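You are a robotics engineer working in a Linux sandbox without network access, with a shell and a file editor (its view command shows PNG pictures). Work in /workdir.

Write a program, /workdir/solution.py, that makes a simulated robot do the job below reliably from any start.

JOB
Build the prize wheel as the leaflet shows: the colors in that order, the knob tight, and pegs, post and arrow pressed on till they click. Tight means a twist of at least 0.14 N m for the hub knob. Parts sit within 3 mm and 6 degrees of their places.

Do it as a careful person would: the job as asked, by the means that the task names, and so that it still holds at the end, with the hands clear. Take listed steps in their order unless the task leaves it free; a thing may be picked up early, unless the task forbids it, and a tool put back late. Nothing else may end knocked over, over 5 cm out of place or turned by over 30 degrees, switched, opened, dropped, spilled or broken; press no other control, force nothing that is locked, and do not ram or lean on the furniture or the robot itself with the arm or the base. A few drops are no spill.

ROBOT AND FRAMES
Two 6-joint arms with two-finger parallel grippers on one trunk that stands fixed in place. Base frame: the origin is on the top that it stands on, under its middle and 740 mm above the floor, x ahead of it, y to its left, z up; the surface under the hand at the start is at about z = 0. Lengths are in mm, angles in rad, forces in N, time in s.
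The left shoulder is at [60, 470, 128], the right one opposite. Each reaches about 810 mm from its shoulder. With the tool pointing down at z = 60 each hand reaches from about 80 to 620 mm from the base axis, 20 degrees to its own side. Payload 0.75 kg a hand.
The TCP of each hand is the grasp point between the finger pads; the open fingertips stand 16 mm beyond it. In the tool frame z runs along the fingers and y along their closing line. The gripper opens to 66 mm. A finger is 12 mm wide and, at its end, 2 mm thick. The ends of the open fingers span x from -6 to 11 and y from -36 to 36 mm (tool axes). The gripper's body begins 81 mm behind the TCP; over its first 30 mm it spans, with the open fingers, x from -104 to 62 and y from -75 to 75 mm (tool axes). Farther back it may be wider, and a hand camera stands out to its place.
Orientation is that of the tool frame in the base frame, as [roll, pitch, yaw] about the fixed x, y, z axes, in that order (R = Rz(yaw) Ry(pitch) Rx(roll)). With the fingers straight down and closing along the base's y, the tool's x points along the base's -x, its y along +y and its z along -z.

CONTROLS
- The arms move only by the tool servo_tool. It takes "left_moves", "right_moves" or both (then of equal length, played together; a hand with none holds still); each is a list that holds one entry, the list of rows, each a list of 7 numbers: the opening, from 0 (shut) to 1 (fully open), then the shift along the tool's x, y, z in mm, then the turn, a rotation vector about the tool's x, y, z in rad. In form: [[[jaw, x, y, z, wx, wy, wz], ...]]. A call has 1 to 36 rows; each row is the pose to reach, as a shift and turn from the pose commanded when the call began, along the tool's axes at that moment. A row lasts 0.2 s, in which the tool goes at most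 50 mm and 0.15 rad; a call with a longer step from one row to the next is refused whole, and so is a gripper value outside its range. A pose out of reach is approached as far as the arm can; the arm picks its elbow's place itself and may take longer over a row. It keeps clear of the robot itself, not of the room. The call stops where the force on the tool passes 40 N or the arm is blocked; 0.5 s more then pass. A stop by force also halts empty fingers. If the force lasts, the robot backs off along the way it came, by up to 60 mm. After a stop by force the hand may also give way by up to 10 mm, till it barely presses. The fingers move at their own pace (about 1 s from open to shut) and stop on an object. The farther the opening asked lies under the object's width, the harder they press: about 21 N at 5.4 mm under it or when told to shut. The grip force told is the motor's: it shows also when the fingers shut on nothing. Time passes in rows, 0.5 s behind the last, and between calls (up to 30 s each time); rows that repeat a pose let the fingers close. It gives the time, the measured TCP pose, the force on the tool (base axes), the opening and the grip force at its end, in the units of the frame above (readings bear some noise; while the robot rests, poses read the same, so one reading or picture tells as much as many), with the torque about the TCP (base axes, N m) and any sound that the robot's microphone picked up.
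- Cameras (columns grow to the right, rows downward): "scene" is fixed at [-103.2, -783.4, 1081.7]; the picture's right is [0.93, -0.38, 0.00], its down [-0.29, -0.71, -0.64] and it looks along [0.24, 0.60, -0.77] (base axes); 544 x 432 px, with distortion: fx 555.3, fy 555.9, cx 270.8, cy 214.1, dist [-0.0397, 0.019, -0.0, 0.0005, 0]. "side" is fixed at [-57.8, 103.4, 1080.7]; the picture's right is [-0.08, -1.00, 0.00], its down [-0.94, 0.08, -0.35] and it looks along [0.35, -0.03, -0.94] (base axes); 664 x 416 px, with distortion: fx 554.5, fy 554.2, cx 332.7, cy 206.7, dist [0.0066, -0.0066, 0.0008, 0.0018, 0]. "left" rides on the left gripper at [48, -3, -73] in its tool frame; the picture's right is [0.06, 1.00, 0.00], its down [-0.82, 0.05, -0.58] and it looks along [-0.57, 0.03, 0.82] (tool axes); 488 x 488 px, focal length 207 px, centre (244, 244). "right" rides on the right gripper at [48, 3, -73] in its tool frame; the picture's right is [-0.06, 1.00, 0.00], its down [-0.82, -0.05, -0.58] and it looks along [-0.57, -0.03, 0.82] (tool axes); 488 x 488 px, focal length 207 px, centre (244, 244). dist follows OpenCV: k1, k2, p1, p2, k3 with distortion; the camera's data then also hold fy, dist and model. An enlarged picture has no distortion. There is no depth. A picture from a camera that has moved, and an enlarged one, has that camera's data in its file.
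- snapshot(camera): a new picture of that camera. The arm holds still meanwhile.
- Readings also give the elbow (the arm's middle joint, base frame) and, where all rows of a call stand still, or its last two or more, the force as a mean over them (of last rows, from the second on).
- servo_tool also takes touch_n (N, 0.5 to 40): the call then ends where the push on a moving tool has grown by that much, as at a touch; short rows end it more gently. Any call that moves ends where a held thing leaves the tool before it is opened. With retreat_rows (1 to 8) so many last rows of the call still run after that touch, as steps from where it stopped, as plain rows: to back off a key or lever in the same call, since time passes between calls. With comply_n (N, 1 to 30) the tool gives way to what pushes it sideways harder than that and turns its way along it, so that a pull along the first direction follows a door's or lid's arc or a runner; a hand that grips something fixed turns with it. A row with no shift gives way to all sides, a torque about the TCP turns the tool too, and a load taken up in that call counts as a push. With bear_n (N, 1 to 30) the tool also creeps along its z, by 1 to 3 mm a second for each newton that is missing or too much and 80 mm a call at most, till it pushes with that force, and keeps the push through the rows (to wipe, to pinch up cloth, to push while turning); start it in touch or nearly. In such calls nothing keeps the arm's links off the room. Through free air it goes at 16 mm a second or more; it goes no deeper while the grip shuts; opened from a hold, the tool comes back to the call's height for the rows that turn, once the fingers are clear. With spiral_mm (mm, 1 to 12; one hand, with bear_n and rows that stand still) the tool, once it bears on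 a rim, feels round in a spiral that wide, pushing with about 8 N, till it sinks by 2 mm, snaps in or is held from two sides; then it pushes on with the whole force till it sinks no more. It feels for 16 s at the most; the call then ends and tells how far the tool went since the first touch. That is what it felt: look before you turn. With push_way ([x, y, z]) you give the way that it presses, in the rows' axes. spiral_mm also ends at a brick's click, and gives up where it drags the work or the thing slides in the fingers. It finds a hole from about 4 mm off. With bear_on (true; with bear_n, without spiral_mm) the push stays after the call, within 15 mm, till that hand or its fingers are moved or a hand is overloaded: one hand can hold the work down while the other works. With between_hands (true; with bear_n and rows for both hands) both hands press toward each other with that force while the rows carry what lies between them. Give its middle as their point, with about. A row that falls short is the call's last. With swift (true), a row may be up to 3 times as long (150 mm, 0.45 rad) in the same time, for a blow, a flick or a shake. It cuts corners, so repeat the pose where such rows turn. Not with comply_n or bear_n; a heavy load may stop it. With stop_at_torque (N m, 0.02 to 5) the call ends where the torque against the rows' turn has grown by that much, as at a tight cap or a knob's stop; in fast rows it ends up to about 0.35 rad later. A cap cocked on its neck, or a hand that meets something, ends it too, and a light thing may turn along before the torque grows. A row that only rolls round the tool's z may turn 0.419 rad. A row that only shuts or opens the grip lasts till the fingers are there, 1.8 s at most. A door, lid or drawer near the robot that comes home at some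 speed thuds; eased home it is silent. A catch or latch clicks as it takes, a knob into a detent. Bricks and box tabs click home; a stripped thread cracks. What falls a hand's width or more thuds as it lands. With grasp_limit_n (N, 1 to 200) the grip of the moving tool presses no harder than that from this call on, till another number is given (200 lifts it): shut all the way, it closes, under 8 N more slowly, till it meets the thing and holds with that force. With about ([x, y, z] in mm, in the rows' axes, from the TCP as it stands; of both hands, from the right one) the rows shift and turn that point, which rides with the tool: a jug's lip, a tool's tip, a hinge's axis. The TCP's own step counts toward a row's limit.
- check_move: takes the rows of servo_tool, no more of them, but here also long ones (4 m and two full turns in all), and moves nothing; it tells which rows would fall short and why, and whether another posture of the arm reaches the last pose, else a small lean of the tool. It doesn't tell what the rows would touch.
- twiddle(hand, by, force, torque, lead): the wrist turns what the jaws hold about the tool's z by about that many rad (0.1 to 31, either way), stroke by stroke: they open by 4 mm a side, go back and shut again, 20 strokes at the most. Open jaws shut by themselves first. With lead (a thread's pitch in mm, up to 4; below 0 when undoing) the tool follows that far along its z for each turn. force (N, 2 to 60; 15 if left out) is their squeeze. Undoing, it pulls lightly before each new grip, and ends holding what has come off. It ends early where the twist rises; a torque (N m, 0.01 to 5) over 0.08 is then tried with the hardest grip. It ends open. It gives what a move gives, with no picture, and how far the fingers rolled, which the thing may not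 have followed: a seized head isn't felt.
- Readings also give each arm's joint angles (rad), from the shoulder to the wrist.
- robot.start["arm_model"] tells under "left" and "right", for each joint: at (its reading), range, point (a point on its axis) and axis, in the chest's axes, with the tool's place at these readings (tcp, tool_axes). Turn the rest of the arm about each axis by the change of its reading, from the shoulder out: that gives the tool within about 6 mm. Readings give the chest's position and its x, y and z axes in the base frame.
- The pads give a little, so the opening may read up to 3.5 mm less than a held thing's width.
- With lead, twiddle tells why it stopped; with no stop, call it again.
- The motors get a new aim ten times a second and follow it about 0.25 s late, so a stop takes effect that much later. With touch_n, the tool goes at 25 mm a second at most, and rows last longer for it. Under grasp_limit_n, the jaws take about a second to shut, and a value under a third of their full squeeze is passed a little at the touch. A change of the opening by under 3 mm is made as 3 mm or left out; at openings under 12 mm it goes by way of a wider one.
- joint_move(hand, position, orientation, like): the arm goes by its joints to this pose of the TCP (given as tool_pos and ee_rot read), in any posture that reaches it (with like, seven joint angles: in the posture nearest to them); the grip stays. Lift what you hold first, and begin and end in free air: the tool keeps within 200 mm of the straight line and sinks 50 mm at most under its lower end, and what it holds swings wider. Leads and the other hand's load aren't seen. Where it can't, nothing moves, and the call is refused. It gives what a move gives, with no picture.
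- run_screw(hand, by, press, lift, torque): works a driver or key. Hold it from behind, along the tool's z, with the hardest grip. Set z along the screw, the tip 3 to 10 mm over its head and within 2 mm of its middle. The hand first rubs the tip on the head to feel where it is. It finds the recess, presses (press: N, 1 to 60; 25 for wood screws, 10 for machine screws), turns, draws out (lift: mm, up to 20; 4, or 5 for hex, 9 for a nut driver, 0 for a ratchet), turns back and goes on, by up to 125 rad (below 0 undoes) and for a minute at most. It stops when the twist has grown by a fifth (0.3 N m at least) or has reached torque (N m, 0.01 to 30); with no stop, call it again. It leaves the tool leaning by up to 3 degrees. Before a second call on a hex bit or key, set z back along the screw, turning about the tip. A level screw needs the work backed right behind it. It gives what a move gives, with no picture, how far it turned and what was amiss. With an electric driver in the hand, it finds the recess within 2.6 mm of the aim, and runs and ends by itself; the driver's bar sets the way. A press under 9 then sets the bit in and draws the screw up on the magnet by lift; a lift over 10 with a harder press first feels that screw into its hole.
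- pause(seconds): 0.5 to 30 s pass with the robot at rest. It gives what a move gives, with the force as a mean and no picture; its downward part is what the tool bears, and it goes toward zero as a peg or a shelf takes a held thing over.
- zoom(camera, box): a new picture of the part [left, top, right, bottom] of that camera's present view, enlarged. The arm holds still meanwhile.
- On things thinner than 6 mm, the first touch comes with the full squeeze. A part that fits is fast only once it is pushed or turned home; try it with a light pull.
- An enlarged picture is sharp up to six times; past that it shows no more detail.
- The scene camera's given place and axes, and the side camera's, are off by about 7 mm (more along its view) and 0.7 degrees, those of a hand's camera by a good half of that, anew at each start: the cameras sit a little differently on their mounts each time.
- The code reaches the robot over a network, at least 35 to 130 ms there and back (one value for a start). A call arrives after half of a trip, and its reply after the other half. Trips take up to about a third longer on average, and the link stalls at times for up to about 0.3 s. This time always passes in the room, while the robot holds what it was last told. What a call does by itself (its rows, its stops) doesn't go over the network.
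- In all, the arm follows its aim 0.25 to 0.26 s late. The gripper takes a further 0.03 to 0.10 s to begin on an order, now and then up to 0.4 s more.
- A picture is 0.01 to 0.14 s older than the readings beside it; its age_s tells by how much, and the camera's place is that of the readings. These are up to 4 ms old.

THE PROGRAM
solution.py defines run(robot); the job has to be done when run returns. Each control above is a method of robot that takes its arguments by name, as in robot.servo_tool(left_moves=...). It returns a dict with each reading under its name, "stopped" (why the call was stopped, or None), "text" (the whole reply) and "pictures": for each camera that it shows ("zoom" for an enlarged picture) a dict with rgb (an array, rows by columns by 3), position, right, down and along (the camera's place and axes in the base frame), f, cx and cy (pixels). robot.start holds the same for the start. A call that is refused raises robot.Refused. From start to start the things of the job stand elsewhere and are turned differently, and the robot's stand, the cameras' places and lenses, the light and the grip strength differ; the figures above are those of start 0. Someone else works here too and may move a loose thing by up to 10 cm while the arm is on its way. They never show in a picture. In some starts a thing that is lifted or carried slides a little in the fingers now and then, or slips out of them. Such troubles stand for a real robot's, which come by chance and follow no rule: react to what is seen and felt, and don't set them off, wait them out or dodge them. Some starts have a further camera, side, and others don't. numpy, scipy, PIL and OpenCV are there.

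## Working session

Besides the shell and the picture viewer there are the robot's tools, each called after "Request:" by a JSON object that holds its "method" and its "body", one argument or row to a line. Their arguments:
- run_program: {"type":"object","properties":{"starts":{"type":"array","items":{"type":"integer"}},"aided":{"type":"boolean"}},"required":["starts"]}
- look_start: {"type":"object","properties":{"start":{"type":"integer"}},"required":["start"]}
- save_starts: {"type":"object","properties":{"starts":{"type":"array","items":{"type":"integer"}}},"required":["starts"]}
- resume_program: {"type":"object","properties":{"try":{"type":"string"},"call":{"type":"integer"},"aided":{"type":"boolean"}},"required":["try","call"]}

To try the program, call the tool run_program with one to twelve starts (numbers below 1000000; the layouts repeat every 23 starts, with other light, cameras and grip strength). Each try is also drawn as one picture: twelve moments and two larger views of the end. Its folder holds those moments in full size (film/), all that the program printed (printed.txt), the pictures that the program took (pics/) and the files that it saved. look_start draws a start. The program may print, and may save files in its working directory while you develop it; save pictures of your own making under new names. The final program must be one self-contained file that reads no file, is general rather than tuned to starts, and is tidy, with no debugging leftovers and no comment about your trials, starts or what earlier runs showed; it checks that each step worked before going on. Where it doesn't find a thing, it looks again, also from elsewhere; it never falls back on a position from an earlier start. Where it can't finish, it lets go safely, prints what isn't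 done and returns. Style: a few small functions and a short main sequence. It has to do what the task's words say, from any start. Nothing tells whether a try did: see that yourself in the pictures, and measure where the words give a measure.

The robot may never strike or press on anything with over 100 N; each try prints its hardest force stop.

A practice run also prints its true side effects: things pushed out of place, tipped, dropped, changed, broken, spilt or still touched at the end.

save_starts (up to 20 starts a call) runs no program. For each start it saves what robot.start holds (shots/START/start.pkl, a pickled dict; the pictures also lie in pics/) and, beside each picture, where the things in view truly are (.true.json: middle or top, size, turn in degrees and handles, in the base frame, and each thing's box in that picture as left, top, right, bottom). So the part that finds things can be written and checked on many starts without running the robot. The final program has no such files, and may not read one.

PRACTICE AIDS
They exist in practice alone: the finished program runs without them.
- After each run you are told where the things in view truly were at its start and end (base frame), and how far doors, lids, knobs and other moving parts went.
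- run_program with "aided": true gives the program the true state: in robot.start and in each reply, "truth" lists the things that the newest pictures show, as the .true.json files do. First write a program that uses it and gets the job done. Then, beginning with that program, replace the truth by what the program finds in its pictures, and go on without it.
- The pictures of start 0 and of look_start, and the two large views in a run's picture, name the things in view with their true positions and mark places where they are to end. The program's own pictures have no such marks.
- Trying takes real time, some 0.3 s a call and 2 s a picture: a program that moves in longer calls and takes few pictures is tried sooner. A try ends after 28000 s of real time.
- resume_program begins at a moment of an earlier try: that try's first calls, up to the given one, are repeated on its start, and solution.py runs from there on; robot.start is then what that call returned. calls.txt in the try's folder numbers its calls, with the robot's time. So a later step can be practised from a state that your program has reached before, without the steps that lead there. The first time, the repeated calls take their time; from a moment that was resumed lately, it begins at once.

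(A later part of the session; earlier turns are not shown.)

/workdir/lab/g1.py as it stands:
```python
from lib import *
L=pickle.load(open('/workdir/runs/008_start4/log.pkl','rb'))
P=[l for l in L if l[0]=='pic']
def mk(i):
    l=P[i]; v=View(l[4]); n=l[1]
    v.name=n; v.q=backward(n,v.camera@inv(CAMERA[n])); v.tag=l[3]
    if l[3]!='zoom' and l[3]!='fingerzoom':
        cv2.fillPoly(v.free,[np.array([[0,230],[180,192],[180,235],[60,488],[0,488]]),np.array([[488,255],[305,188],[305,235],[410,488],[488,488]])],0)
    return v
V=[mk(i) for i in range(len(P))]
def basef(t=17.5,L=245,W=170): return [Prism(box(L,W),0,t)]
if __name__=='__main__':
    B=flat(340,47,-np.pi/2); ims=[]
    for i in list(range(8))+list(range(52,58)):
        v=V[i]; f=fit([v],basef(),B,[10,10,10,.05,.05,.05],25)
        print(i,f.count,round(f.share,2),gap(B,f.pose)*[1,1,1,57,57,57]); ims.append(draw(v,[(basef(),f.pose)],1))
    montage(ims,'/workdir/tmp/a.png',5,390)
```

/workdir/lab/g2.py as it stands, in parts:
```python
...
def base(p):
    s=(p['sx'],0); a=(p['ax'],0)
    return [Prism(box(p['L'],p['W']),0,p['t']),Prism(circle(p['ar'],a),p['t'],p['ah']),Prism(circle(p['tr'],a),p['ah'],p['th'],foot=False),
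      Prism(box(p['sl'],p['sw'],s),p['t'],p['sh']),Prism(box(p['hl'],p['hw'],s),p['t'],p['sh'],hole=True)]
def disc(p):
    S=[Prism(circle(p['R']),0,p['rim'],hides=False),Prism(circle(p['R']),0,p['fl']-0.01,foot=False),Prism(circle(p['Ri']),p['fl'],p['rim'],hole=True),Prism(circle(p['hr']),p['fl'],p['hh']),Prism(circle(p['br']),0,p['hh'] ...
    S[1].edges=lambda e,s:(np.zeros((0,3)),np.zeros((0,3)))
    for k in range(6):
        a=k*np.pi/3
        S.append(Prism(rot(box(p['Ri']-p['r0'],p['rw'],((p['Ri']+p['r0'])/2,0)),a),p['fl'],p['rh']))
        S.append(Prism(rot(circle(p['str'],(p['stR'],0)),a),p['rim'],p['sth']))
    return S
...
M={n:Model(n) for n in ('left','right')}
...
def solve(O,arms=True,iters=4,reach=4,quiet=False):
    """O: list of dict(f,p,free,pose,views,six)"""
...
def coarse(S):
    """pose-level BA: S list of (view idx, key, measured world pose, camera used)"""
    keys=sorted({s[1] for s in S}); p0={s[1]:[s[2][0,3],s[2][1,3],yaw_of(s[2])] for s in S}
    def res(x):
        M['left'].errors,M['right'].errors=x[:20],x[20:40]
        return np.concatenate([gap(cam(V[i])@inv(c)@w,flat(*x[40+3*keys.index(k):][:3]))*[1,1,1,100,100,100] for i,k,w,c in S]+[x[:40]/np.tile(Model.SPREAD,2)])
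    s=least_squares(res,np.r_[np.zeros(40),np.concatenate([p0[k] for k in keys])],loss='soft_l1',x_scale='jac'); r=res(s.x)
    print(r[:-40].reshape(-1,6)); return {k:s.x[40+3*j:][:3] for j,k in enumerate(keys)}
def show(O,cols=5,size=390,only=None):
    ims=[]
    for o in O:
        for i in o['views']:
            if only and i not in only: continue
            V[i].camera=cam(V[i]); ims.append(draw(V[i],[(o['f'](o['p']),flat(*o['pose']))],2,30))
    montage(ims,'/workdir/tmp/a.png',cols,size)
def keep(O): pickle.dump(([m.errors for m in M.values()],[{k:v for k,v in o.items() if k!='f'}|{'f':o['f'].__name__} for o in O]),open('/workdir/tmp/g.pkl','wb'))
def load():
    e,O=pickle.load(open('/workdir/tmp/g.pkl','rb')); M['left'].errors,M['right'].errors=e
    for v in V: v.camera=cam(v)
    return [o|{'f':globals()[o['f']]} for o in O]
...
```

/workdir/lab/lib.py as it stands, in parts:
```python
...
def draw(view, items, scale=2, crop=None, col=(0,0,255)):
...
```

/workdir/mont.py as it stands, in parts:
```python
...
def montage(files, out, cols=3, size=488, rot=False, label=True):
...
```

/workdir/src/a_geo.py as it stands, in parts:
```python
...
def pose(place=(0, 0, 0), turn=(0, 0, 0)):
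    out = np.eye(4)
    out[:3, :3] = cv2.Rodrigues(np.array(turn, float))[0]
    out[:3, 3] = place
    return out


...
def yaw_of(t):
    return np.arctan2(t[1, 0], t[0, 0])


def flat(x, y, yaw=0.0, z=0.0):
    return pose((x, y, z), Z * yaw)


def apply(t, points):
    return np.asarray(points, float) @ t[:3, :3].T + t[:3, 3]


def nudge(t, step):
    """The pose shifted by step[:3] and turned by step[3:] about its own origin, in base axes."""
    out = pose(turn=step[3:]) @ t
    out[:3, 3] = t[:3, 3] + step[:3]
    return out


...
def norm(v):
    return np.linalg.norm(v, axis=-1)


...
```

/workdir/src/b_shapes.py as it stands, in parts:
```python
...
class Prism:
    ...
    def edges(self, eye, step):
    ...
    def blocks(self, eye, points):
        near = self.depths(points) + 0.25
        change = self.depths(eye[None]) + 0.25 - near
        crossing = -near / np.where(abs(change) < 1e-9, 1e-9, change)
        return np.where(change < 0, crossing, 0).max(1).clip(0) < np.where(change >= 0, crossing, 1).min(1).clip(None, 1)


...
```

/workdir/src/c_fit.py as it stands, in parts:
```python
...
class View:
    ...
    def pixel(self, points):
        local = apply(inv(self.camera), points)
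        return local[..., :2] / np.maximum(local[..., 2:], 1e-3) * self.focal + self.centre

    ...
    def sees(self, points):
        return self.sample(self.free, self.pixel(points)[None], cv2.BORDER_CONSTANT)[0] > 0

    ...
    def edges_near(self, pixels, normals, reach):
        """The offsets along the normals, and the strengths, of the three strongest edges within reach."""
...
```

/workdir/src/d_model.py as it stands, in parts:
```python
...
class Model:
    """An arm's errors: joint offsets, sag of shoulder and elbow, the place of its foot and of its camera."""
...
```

View /workdir/tmp/a.png

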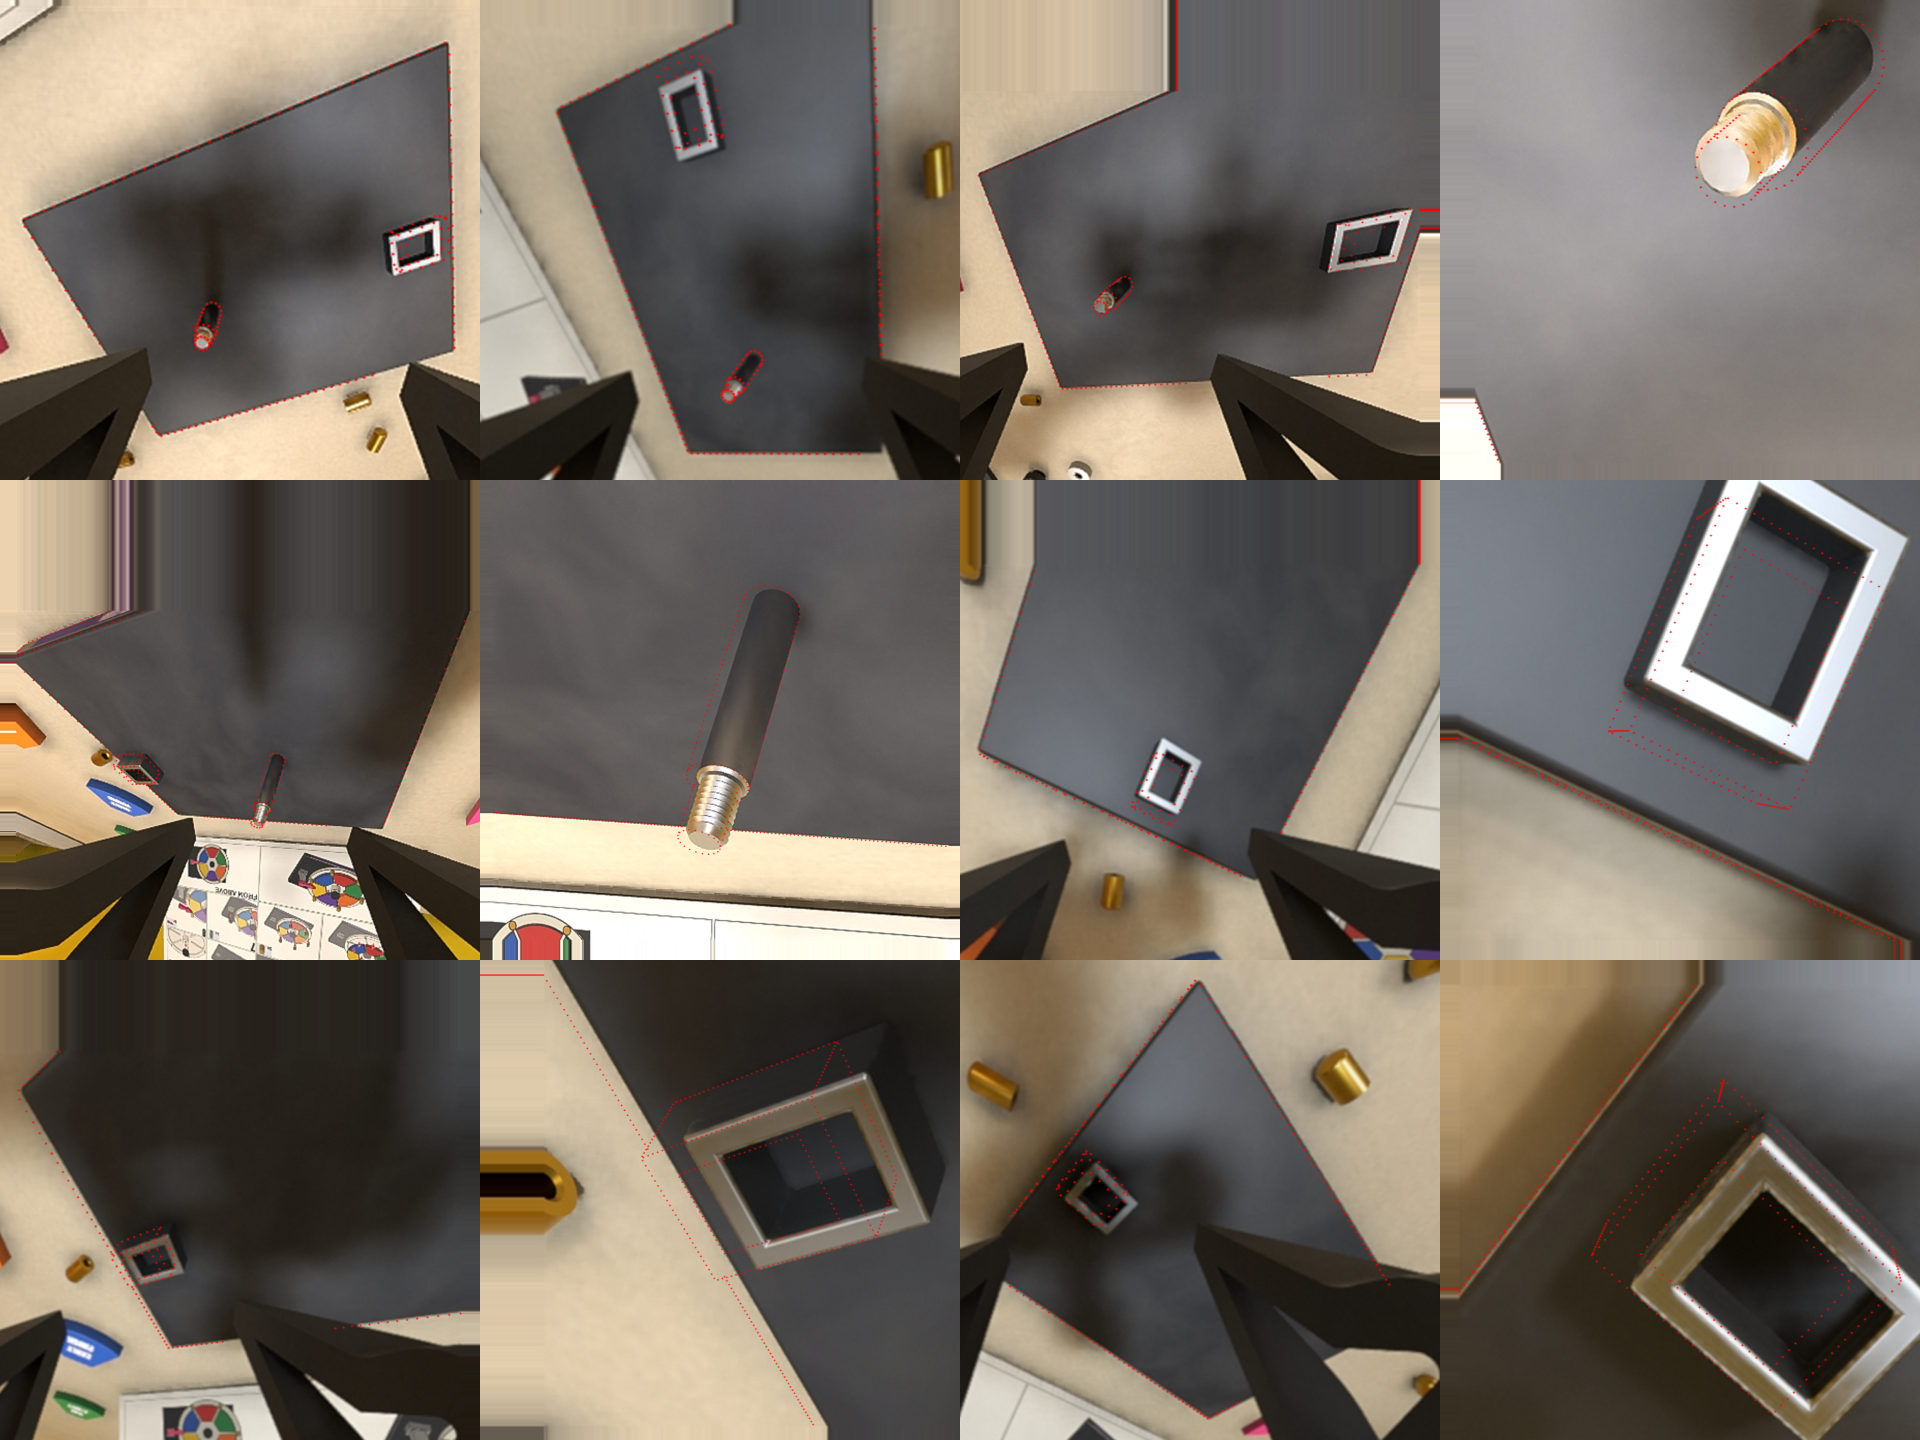

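```bash
cd /workdir; cat > lab/g3.py <<'E'
from g2 import *
O=load(); o=O[0]
o['p'].update(sx=95,sh=34,ar=5.5)
o['free']=['t','ax','ar','ah','tr','th','sx','sl','sw','hl','hw','sh']
solve(O,reach=4,iters=5); 
W=flat(481,421,np.radians(-63)); 
pd=dict(R=102,Ri=86,rim=12,fl=8,hr=15,hh=30,br=6,r0=31,rw=3,rh=12,str=2.5,stR=95,sth=20)
best=max((fit([V[12],V[13]],disc(pd),flat(481,421,a),[5,5,.01,1e-4,1e-4,.05],8) for a in np.radians([-63,-48,-33,-18])),key=lambda f:f.count); print(best.count,best.share,best.pose[:3,3],np.degrees(yaw_of(best.pose)))
O.append(dict(f=disc,p=pd,free=[k for k in pd if k!='R'],pose=[*best.pose[:2,3],yaw_of(best.pose)],views=list(range(12,22))))
solve(O,reach=2.5,iters=4)
keep(O); show(O,4,480,[9,11,59,60,61,63,12,14,15,17,19,21])
E
cd lab; time python3 g3.py
```

```text
0:0.13 1:0.37 2:0.24 3:0.23 4:0.15 5:0.32 6:0.26 7:0.27 52:0.28 53:0.46 54:0.24 55:0.35 56:0.19 57:0.57 8:0.14 9:0.07 10:0.26 11:0.12 58:0.23 59:0.32 60:0.31 61:0.22 62:0.38 63:0.45
base [342.13  47.42 -90.05] {'L': 245, 'W': 170, 't': 13.7, 'ax': -38.0, 'ar': 5.0, 'ah': 56.8, 'tr': 4.0, 'th': 68.2, 'sx': 94.8, 'sl': 28.5, 'sw': 22.2, 'hl': 21.2, 'hw': 15.6, 'sh': 28.5}
590 0.5801376597836775 [481.15 418.47  -0.  ] -62.26340732898719
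0:0.22 1:0.26 2:0.20 3:0.45 4:0.16 5:0.71 6:0.49 7:0.40 52:0.33 53:0.48 54:0.27 55:0.22 56:0.22 57:0.63 8:0.29 9:0.22 10:0.28 11:0.13 58:0.28 59:0.26 60:0.31 61:0.23 62:0.40 63:0.39 12:0.49 13:0.72 14:1.06 15:0.74 16:0.48 17:0.53 18:0.58 19:0.47 20:0.61 21:0.61
base [342.83  45.45 -90.08] {'L': 245, 'W': 170, 't': 15.6, 'ax': -38.1, 'ar': 5.0, 'ah': 58.7, 'tr': 4.0, 'th': 69.9, 'sx': 94.8, 'sl': 28.5, 'sw': 22.3, 'hl': 21.2, 'hw': 15.6, 'sh': 30.3}
disc [484.6  419.54 -62.7 ] {'R': 102, 'Ri': 86.8, 'rim': 10.6, 'fl': 9.2, 'hr': 15.1, 'hh': 27.9, 'br': 5.3, 'r0': 30.7, 'rw': 2.7, 'rh': 13.1, 'str': 1.7, 'stR': 95.3, 'sth': 20.0}
real	1m48.300s
user	2m2.077s
sys	0m1.119s
```

```bash
cd /workdir/lab; python3 - <<'E'
from g2 import *
O=load()
ims=[cv2.getRectSubPix(np.ascontiguousarray(V[i].rgb[...,::-1]),(120,120),c) for i,c in ((1,(350,90)),(3,(300,90)),(53,(330,110)),(3,(150,50)))]
for i in [12,14,15,17,19,21,13,16]:
    o=O[1]; ims.append(draw(V[i],[(o['f'](o['p']),flat(*o['pose']))],2,30))
montage(ims,'/workdir/tmp/a.png',4,490)
E
```

```text
(no output)
```

View /workdir/tmp/a.png

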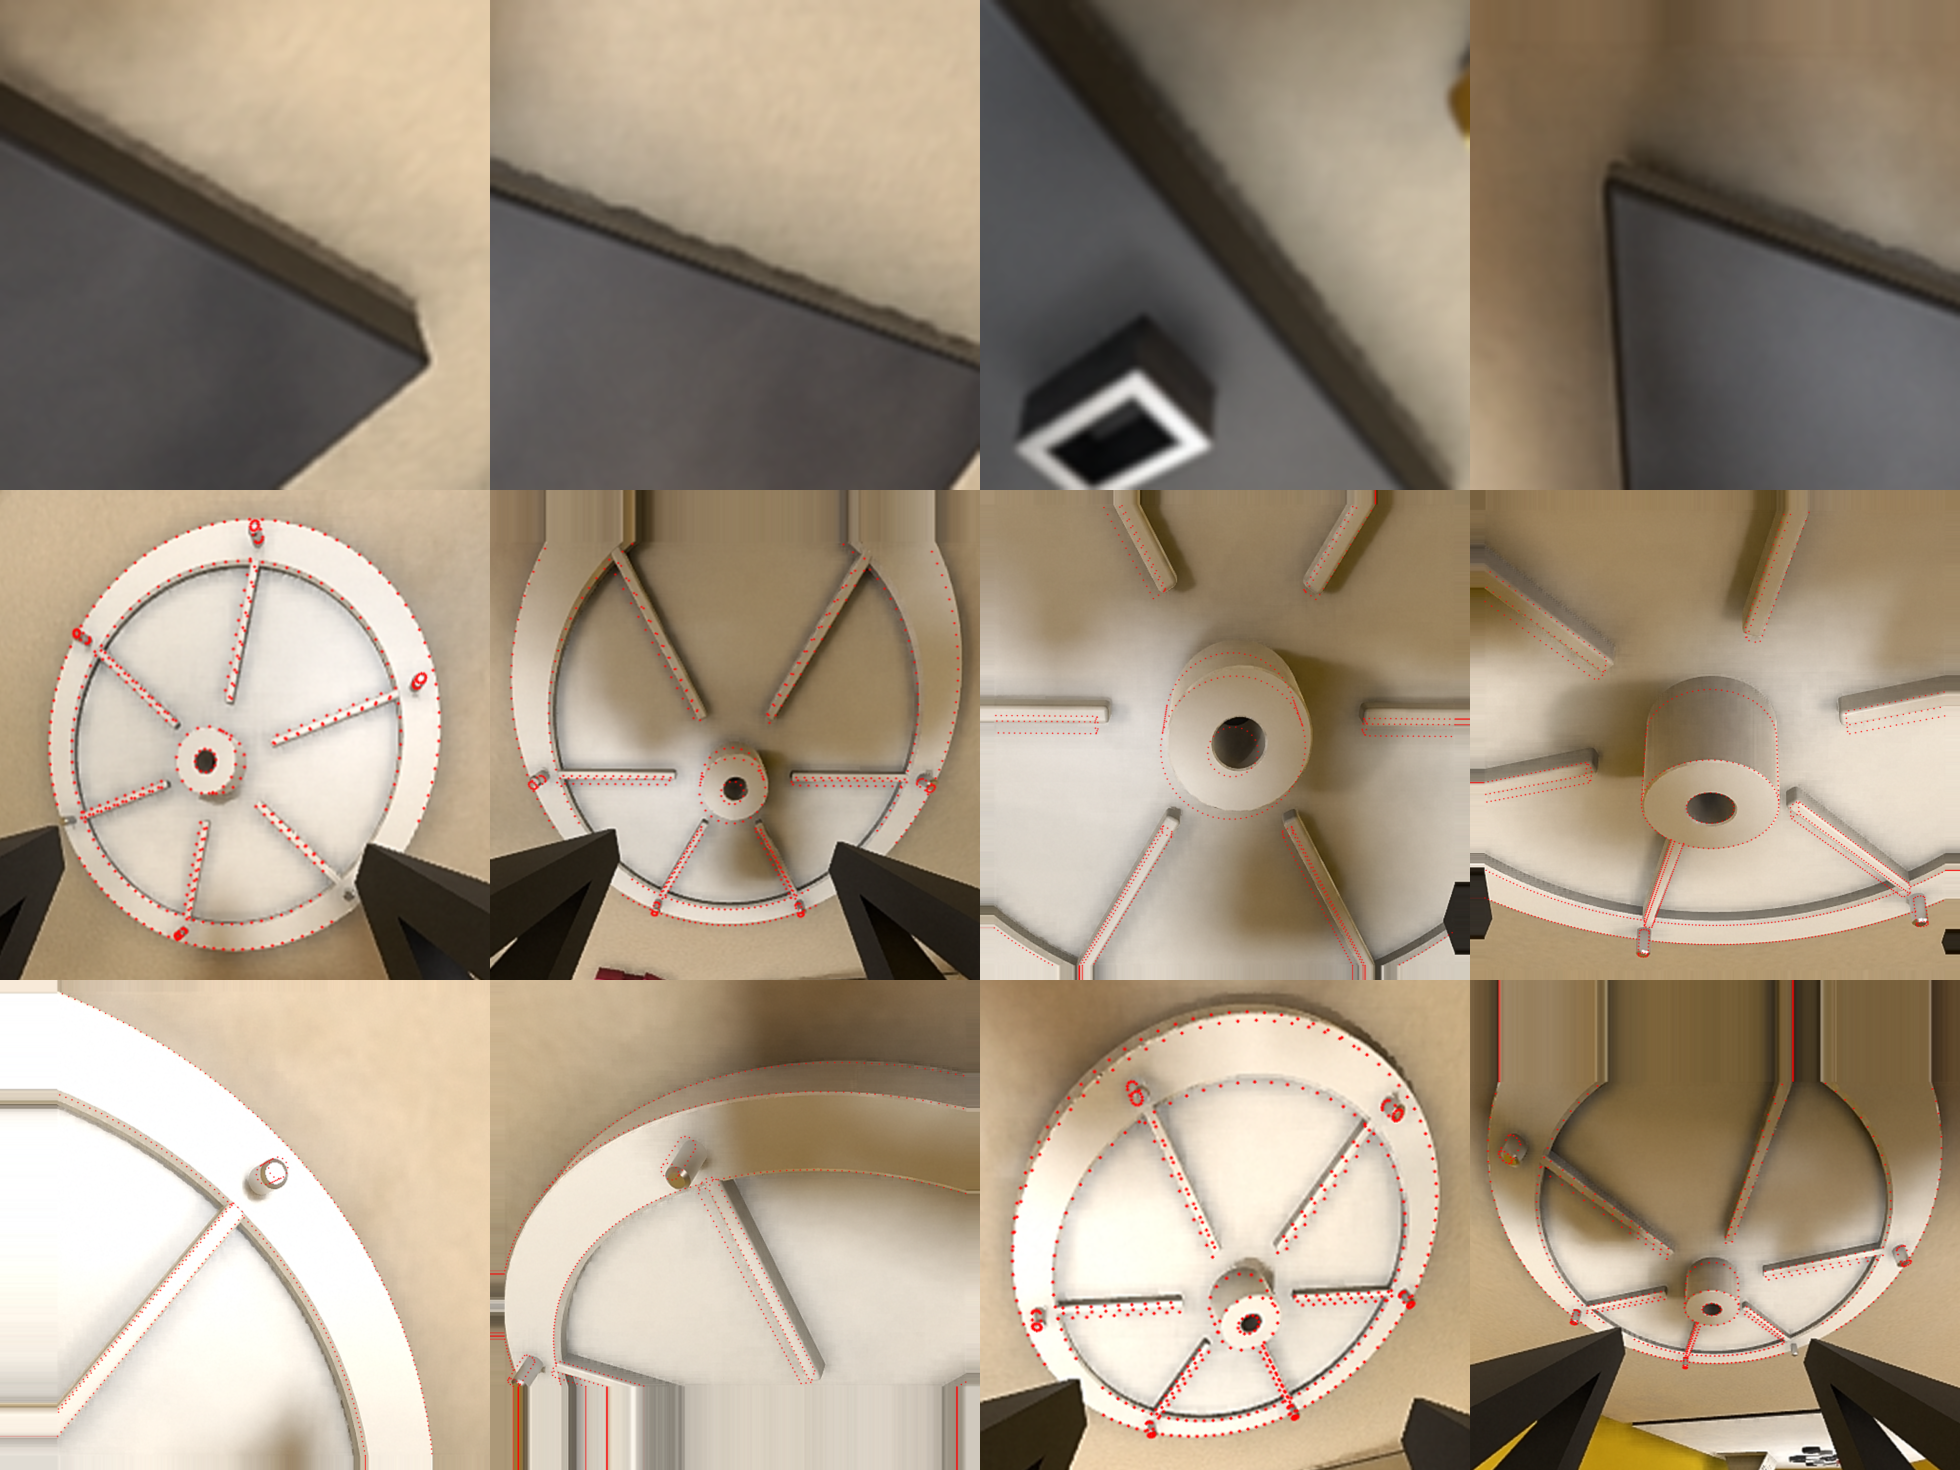

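```bash
cd /workdir; cat >> lab/g2.py <<'E'
def free_solve(o,groups,poses,iters=5,reach=2.5,slack=(4,4,4,.02,.02,.02)):
    """shape params + one 6-dof pose per group of views (linear Gauss-Newton)"""
    for it in range(iters):
        S=o['f'](o['p']); K=len(o['free']); N=K+6*len(groups); J=[];R=[];G=[]
        for g,(views,W) in enumerate(zip(groups,poses)):
            for i in views:
                v=V[i]; eye=apply(inv(W),v.eye); step=max(0.4,4*norm(eye)/v.focal)
                pts,ways=(np.concatenate(a) for a in zip(*(q.edges(eye,step) for q in S)))
                seen=v.sees(apply(W,pts))
                for q in S:
                    if q.hides: seen&=~q.blocks(eye,pts)
                dP=[]
                for k in o['free']:
                    p2=np.concatenate([q.edges(eye,step)[0] for q in o['f']({**o['p'],k:o['p'][k]+1e-5})])
                    dP.append((p2-pts)[seen]/1e-5 if p2.shape==pts.shape else 0*pts[seen])
                pts,ways=pts[seen],ways[seen]; wd=apply(W,pts)
                px=v.pixel(wd); nn=(v.pixel(apply(W,pts+ways*.1))-px)[:,::-1]*[1,-1]; nn/=norm(nn)[:,None]+1e-9
                w=max(2,reach*0.75**it*v.focal/norm(eye)); off,st=v.edges_near(px,nn,w)
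                wt=np.clip(st/6-.3,0,1)*np.sqrt(st/(st[:,:1]+1e-6))/(1+(off/(w/2))**2)**2; k=np.arange(len(pts)),wt.argmax(1)
                loc=apply(inv(v.camera),wd); sl=np.c_[nn,-(nn*loc[:,:2]).sum(1)/loc[:,2]]*v.focal/loc[:,2:]@v.camera[:3,:3].T
                j=np.zeros((len(pts),N)); j[:,K+6*g:K+6*g+6]=np.c_[sl,np.cross(wd-W[:3,3],sl)]
                for a,d in enumerate(dP): j[:,a]=((d@W[:3,:3].T)*sl).sum(1)
                s=np.sqrt(wt[k])/max(1,v.focal/500); J.append(j*s[:,None]); R.append(off[k]*s); G.append((i,np.median(abs(off[k][st[k]>3]))/v.focal*norm(eye)))
        J=np.concatenate(J); R=np.concatenate(R); pr=np.diag(1/np.r_[[1.]*K,np.tile(slack,len(groups))]**2)
        x=np.linalg.solve(J.T@J+pr,J.T@R)
        for a,k in enumerate(o['free']): o['p'][k]+=x[a]
        poses[:]=[nudge(W,x[K+6*g:K+6*g+6]) for g,W in enumerate(poses)]
    print(' '.join('%d:%.2f'%g for g in G)); print({k:round(float(v),2) for k,v in o['p'].items()})
def show2(o,groups,poses,cols=4,size=490,only=None):
    return [draw(V[i],[(o['f'](o['p']),W)],2,30) for g,W in zip(groups,poses) for i in g if not only or i in only]
E
sed -i "s/return \[Prism(box(p\['L'\],p\['W'\]),0,p\['t'\])/return [Prism(box(p['L'],p['W']),p['t']-p.get('pt',14),p['t'])/" lab/g2.py
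cat > lab/g4.py <<'E'
from g2 import *
O=load(); o=O[1]
o['p']=dict(R=102,Ri=86,rim=11,fl=8,hr=15,hh=30,br=5.5,r0=31,rw=3,rh=11,str=2.3,stR=95,sth=20)
G=[[12],[13],[14,15],[16,17],[18,19],[20,21]]
W=flat(*o['pose']); 
ps=[max((fit([V[i] for i in g],disc(o['p']),W,[5,5,5,.03,.03,.03],r,start=nudge(W,np.r_[d,0,0,0])) for r in(3,6) for d in ([0,0,0],[2,0,0],[-2,0,0],[0,2,0],[0,-2,0])),key=lambda f:f.count).pose for g in G]
o['free']=[k for k in o['p'] if k not in('R','hh')]
free_solve(o,G,ps,12,1.5)
for p in ps: print(gap(W,p)*[1,1,1,57,57,57])
montage(show2(o,G,ps,only=[12,13,14,15,16,17,19,21]),'/workdir/tmp/a.png',4,490)
E
cd lab; time python3 g4.py
```

```text
12:0.29 13:0.22 14:0.25 15:0.12 16:0.24 17:0.09 18:0.17 19:0.03 20:0.30 21:0.07
{'R': 102.0, 'Ri': 85.61, 'rim': 11.62, 'fl': 6.85, 'hr': 14.92, 'hh': 30.0, 'br': 5.28, 'r0': 30.1, 'rw': 3.35, 'rh': 11.61, 'str': 2.35, 'stR': 94.06, 'sth': 21.23}
[-0.24  0.6  -0.65 -0.14 -0.08  0.02]
[ 0.62  1.6  -0.62 -0.57  0.38 -0.17]
[ 1.12  2.   -1.47 -0.25  0.24 -0.14]
[-0.32 -0.38 -1.49  0.29 -0.31 -0.19]
[ 0.19 -0.03 -0.49  0.26  0.07 -0.16]
[-0.57  0.68 -1.27 -0.24 -0.07 -0.24]
real	0m28.263s
user	0m31.404s
sys	0m0.823s
```

View /workdir/tmp/a.png

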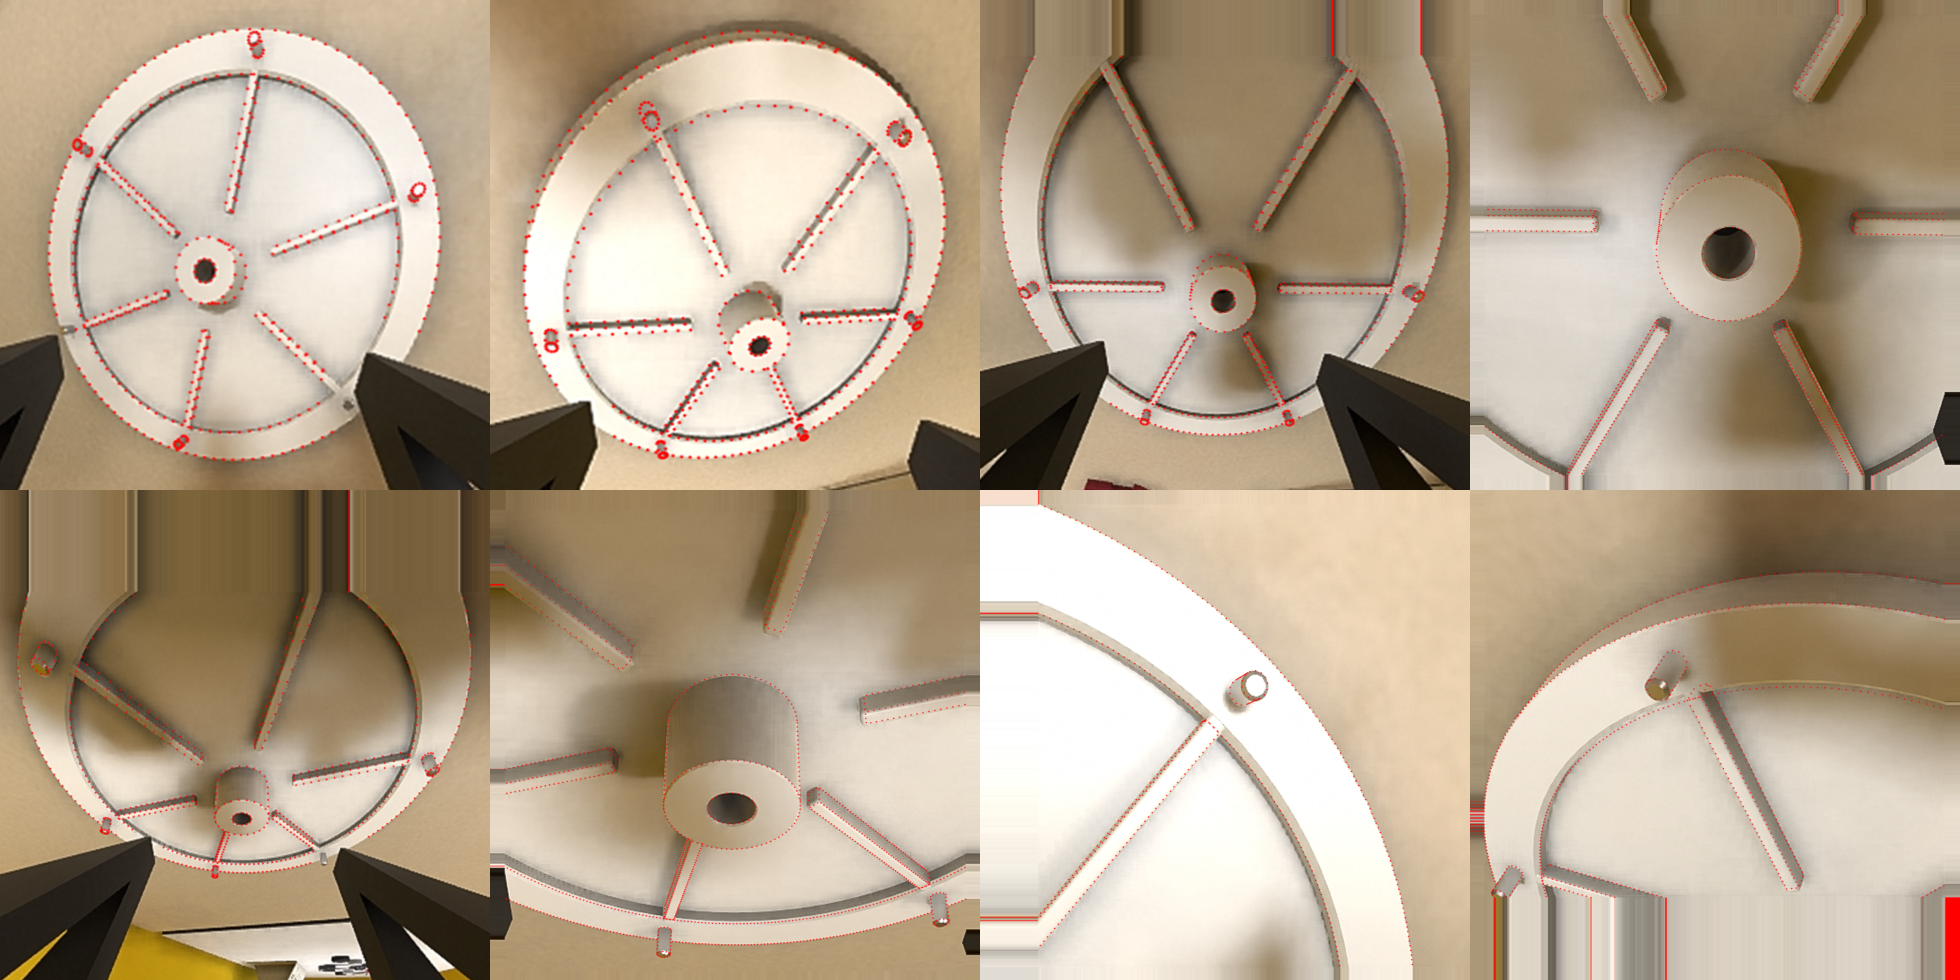

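```bash
cd /workdir; cat > lab/g5.py <<'E'
from g2 import *
O=load(); o=O[1]
o['p']=dict(R=102,Ri=86.6,rim=12,fl=8,hr=15,hh=30,br=5.3,r0=30,rw=3,rh=12,str=2.4,stR=94,sth=21.5)
G=[[12],[13],[14,15],[16,17],[18,19],[20,21]]
W=flat(*o['pose']); 
ps=[max((fit([V[i] for i in g],disc(o['p']),W,[5,5,5,.03,.03,.03],r,start=nudge(W,np.r_[d,0,0,0])) for r in(3,) for d in ([0,0,0],[2,0,0],[-2,0,0],[0,2,0],[0,-2,0])),key=lambda f:f.count).pose for g in G]
o['free']=[k for k in o['p'] if k not in('R','hh')]
free_solve(o,G,ps,6,0.6)
S=[(g[0],'d',p,V[g[0]].camera.copy()) for g,p in zip(G,ps)]
b=O[0]; b['p'].update(t=18,ah=61,th=72.3,sh=33,ax=-38,sx=95); 
G=[[i] for i in list(range(8))+list(range(52,58))]+[[i,i+1] for i in (8,10,58,60,62)]
W=flat(*b['pose']); ps=[max((fit([V[i] for i in g],base(b['p']),W,[5,5,5,.03,.03,.03],r,start=nudge(W,np.r_[d,0,0,0])) for r in(3,) for d in ([0,0,0],[0,0,-2],[0,0,-4])),key=lambda f:f.count).pose for g in G]
b['p']['pt']=14; b['free']=['pt','ax','ar','ah','tr','th','sx','sl','sw','hl','hw','sh']
free_solve(b,G,ps,6,1)
S+=[(g[0],'b',p,V[g[0]].camera.copy()) for g,p in zip(G,ps)]
r=coarse(S); O[0]['pose']=r['b']; O[1]['pose']=r['d']; print(r,M['left'].errors/Model.SPREAD,M['right'].errors/Model.SPREAD); keep(O)
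E
cd lab; time python3 g5.py
```

```text
12:0.35 13:0.27 14:0.32 15:0.12 16:0.38 17:0.07 18:0.27 19:0.09 20:0.31 21:0.09
{'R': 102.0, 'Ri': 86.39, 'rim': 11.82, 'fl': 7.06, 'hr': 14.93, 'hh': 30.0, 'br': 5.27, 'r0': 29.93, 'rw': 3.34, 'rh': 11.8, 'str': 2.41, 'stR': 94.05, 'sth': 21.33}
0:0.08 1:0.31 2:0.11 3:0.32 4:0.08 5:0.15 6:0.19 7:0.30 52:0.21 53:0.36 54:0.26 55:0.23 56:0.29 57:0.64 8:0.11 9:0.04 10:0.24 11:0.04 58:0.22 59:0.08 60:0.35 61:0.06 62:0.21 63:0.08
{'L': 245.0, 'W': 170.0, 't': 18.0, 'ax': -37.63, 'ar': 5.0, 'ah': 60.94, 'tr': 4.01, 'th': 72.2, 'sx': 94.83, 'sl': 28.57, 'sw': 22.42, 'hl': 21.23, 'hw': 15.39, 'sh': 32.59, 'pt': 15.2}
[[ 0.4   0.06  0.22  0.05  0.07 -0.14]
 [ 0.37  0.19  0.13  0.17  0.11 -0.12]
 [-0.26 -0.49 -0.15  0.18 -0.    0.12]
 [ 0.23  1.08 -0.77  0.02 -0.18 -0.08]
 [-0.64 -0.16 -0.24 -0.07  0.    0.06]
 [-0.14 -0.41  0.07  0.33  0.26  0.16]
 [-0.3  -0.01  0.32  0.17  0.05 -0.02]
 [ 0.22 -0.06 -0.42 -0.22 -0.63 -0.01]
 [-0.28  0.29 -0.24  0.34 -0.57  0.14]
 [-0.06 -0.3  -0.08 -0.08  0.19 -0.  ]
 [ 0.01 -0.22  0.29  0.17 -0.    0.02]
 [ 0.69  0.23  0.12 -0.    0.36  0.05]
 [ 0.09 -0.34  0.23  0.3  -0.19  0.06]
 [-0.09  0.93  0.25  0.02 -0.46 -0.02]
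 [-0.05 -0.1  -0.24  0.1  -0.11  0.01]
 [ 0.37 -0.81  0.65  0.28  0.01 -0.02]
 [ 0.17  0.17  0.11  0.16  0.    0.06]
 [ 0.27  0.04 -0.27 -0.23 -0.43 -0.17]
 [ 0.01  0.15  0.38 -0.08  0.18 -0.04]
 [-1.58  0.65 -1.23  0.78  0.75  0.09]
 [-0.06  0.08  0.12  0.3   0.06 -0.09]
 [-0.11 -0.36  0.   -0.06 -0.32 -0.2 ]
 [ 0.22 -0.45 -0.29 -0.29  0.17 -0.16]
 [-0.85  0.34  0.47 -0.07 -0.26  0.5 ]
 [ 0.62 -0.11  0.21 -0.45  0.42 -0.13]]
{'b': array([341.93,  46.73,  -1.57]), 'd': array([481.98, 419.64,  -1.1 ])} [ 0.14 -0.    0.13 -0.64 -0.27  1.86 -0.   -0.11  0.03  0.15  0.02 -0.53 -0.21  0.03 -0.45 -0.43  1.66  0.15 -0.48  0.28] [ 0.08 -0.01 -0.05 -0.18 -0.3  -0.42 -0.04 -0.06 -0.03 -0.15  0.39  0.44  0.28  0.02  0.42 -0.08 -1.1  -0.26 -0.88 -0.09]
real	0m26.876s
user	0m30.353s
sys	0m0.560s
```

```bash
cd /workdir; cat > lab/g6.py <<'E'
from g2 import *
O=load()
def init(f,p,x,y,views,yaws,h):
    S=f(p); vs=[V[i] for i in views]
    return max((fit(vs,S,flat(x,y,a),[6,6,1,1e-3,1e-3,.2],6) for a in np.radians(yaws)),key=lambda f:f.count).pose
def tri(obs):
    A=np.zeros((3,3)); b=np.zeros(3)
    for i,u in obs:
        v=V[i]; d=v.camera[:3,:3]@np.r_[(np.array(u)*488/330-v.centre)/v.focal,1]; d/=norm(d); Q=np.eye(3)-np.outer(d,d); A+=Q; b+=Q@v.eye
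    return np.linalg.solve(A,b)
pt=tri([(35,(121,162)),(37,(92,226)),(39,(190,134))]); print('post top',pt)
tip=tri([(41,(139,207)),(43,(270,148)),(45,(267,110))]); blk=tri([(41,(45,45)),(43,(150,275)),(45,(182,252))]); print('arrow',tip,blk,norm(tip-blk))
ims=[]
J=[(bearing,dict(R=16,h=12,r=6.4),114,198,range(22,28),[0],['r','h']),
(knob,dict(R=16.3,l=4,h=21.5),94,276,range(28,34),[0],['R']),
(post,dict(l=20,w=14.5,h=54,tl=8,tw=5,th=62),pt[0],pt[1],range(34,40),range(0,180,20),['l','w','h','tl','tw','th']),
(arrow,dict(bl=20,bw=15,bh=20,x1=27,sw=10,h=6,hw=24,x2=52),blk[0],blk[1],range(40,46),[np.degrees(np.arctan2(*(tip-blk)[1::-1]))],['bl','bw','bh','x1','sw','h','hw','x2']),
(wedge,dict(R=84.8,g=2.4,x=33.5,h=14),291,-191,range(64,68),[-177],['R','g','x'])]
for f,p,x,y,views,yaws,fr in J:
    W=init(f,p,x,y,views,yaws,0); o=dict(f=f,p=p,free=fr); views=list(views); G=[views]; ps=[W]
    free_solve(o,G,ps,6,3,(3,3,.1,1e-3,1e-3,.1)); print(f.__name__,ps[0][:3,3],np.degrees(yaw_of(ps[0])))
    G=[views[k:k+2] for k in range(0,len(views),2)]; ps=ps*len(G)
    free_solve(o,G,ps,5,1,(.3,.3,.1,1e-4,1e-4,.003))
    ims+=show2(o,G,ps,only=views[1::2])
montage(ims,'/workdir/tmp/a.png',5,390)
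E
cd lab; time python3 g6.py
```

```text
post top [224.23 319.63  61.69]
arrow [426.75 231.68   6.32] [366.32 248.31   3.57] 62.735277783624255
22:0.34 23:0.20 24:0.39 25:0.09 26:0.32 27:0.14
{'R': 16.0, 'h': 12.12, 'r': 6.77}
bearing [116.88 198.22   0.31] -6.0839319085119845
22:0.32 23:0.15 24:0.41 25:0.08 26:0.25 27:0.10
{'R': 16.0, 'h': 12.0, 'r': 6.8}
28:0.45 29:0.24 30:0.33 31:0.25 32:0.41 33:0.20
{'R': 16.39, 'l': 4.0, 'h': 21.5}
knob [ 97.17 275.9   -1.97] 1.5318586895117006
28:0.42 29:0.17 30:0.25 31:0.18 32:0.41 33:0.13
{'R': 16.38, 'l': 4.0, 'h': 21.5}
34:0.58 35:0.20 36:0.21 37:0.07 38:0.45 39:0.15
{'l': 19.42, 'w': 13.81, 'h': 54.57, 'tl': 7.59, 'tw': 4.69, 'th': 62.48}
post [224.51 319.95   0.15] 71.6956673715218
34:0.48 35:0.13 36:0.16 37:0.05 38:0.54 39:0.06
{'l': 19.19, 'w': 13.82, 'h': 54.54, 'tl': 7.52, 'tw': 4.86, 'th': 62.53}
40:0.69 41:0.14 42:0.65 43:0.35 44:0.61 45:0.22
{'bl': 20.32, 'bw': 16.1, 'bh': 18.68, 'x1': 26.98, 'sw': 9.9, 'h': 5.51, 'hw': 23.61, 'x2': 57.34}
arrow [367.7  249.31  -0.33] -17.57207635510671
40:0.50 41:0.09 42:0.61 43:0.24 44:0.48 45:0.20
{'bl': 20.51, 'bw': 16.42, 'bh': 18.15, 'x1': 26.71, 'sw': 9.98, 'h': 5.03, 'hw': 24.18, 'x2': 57.05}
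64:0.38 65:0.17 66:0.29 67:0.13
{'R': 84.13, 'g': 2.25, 'x': 33.01, 'h': 14.0}
wedge [ 293.11 -192.01    0.61] -176.7503506584121
64:0.30 65:0.11 66:0.24 67:0.04
{'R': 84.43, 'g': 2.35, 'x': 33.41, 'h': 14.0}
real	0m7.786s
user	0m7.452s
sys	0m0.532s
```

View /workdir/tmp/a.png

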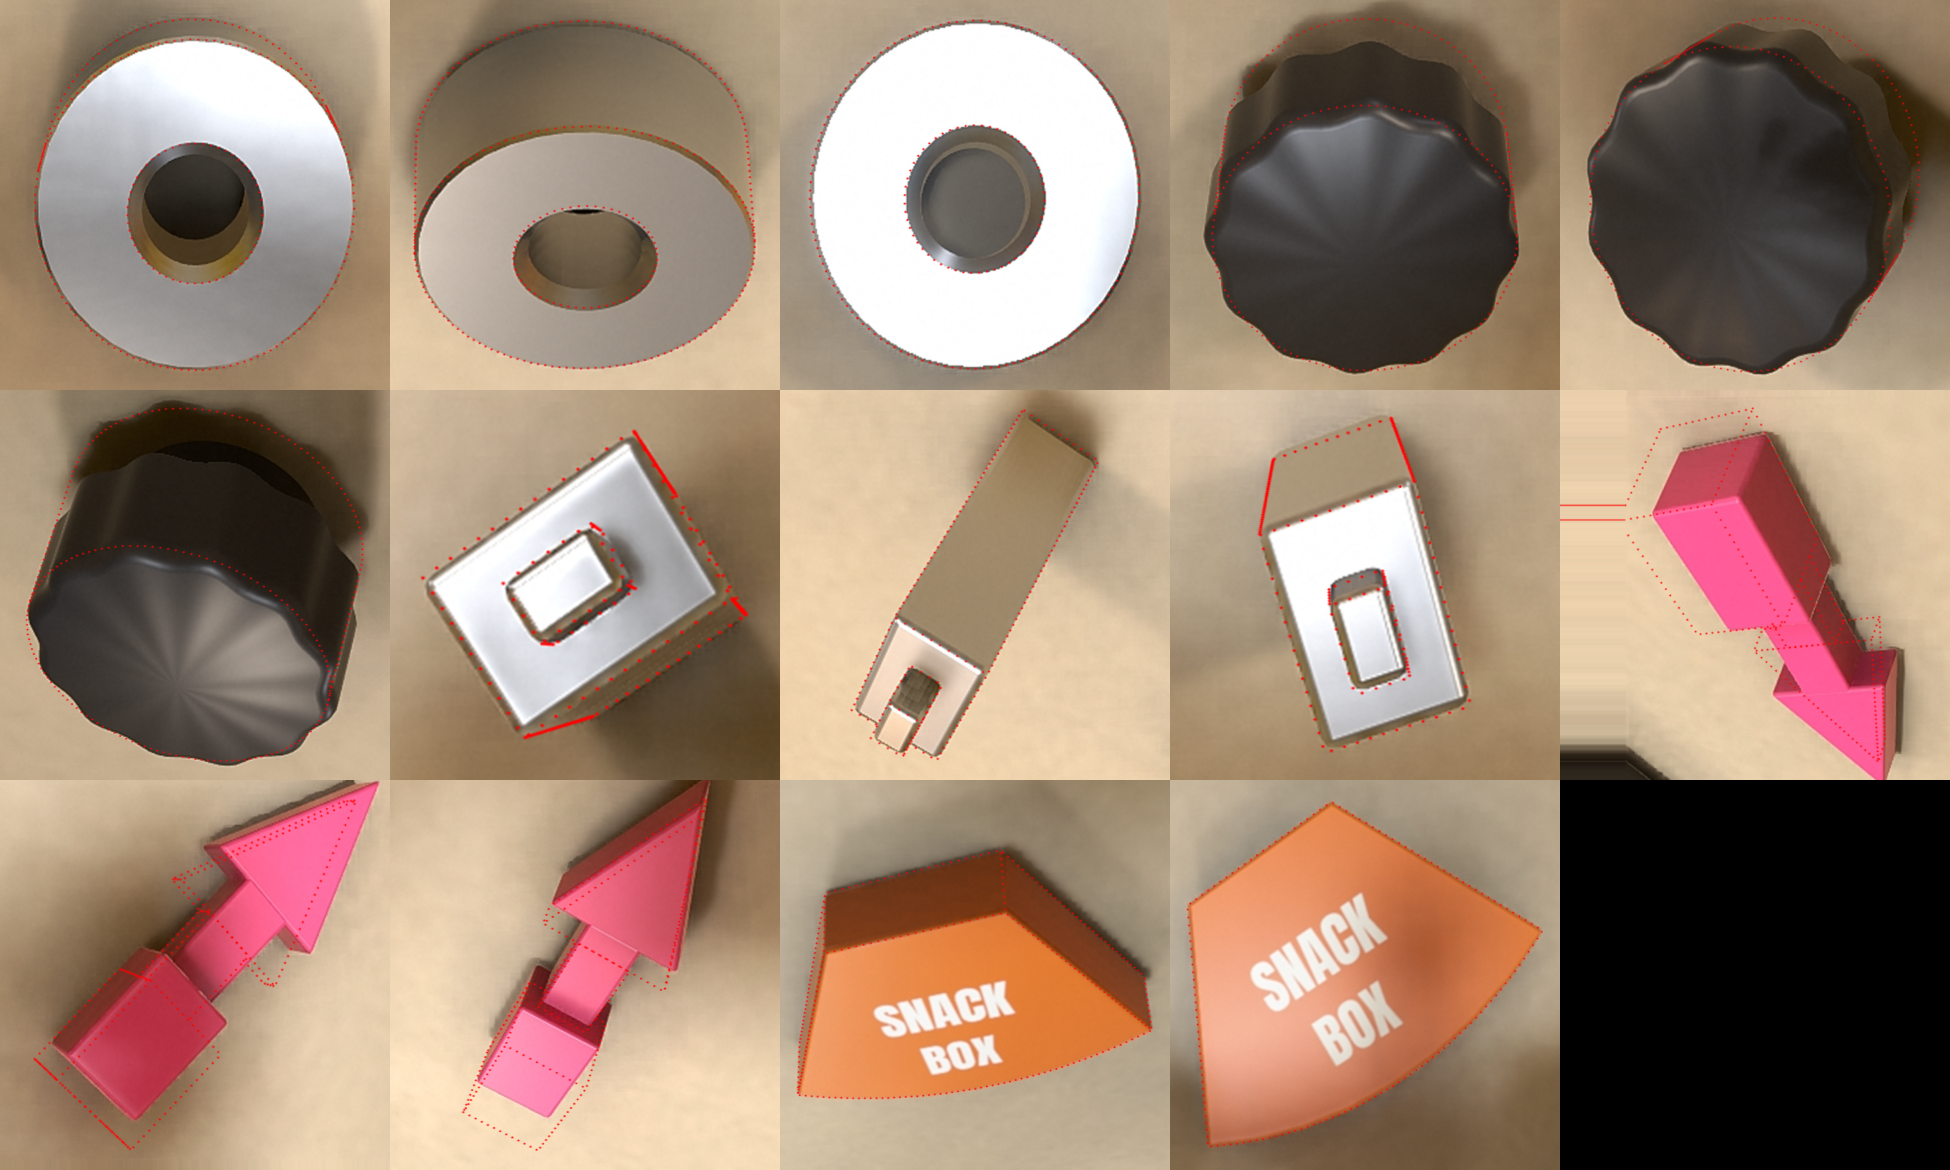

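```bash
cd /workdir; cat shots/*/pics/*.true.json | python3 -c "
import sys,re
t=sys.stdin.read()
for m in set(re.findall(r'\"name\": \"([^\"]+)\"',t)): print(m)
"; python3 - <<'E'
import json,glob
seen=set()
for f in glob.glob('/workdir/shots/*/pics/*.true.json'):
    d=json.load(open(f)); d=d if isinstance(d,list) else d.get('things',d)
    for t in d:
        if isinstance(t,dict) and t['name'] not in seen and ('post' in t['name'] or 'arrow' in t['name'] or 'leaf' in t['name'] or 'pointer' in t['name']): seen.add(t['name']); print(f,t)
E
cd lab; python3 - <<'E'
from g2 import *
ims=[]
for i in (41,43,45,47,49,51):
    im=cv2.resize(np.ascontiguousarray(V[i].rgb[...,::-1]),(650,650),interpolation=cv2.INTER_CUBIC); ims.append(im)
montage(ims,'/workdir/tmp/a.png',3,650)
E
```

```text
yellow wedge
wheel base
prize wheel disc
purple wedge
wheel peg
orange wedge
green wedge
blue wedge
hub knob
red wedge
thrust bearing
```

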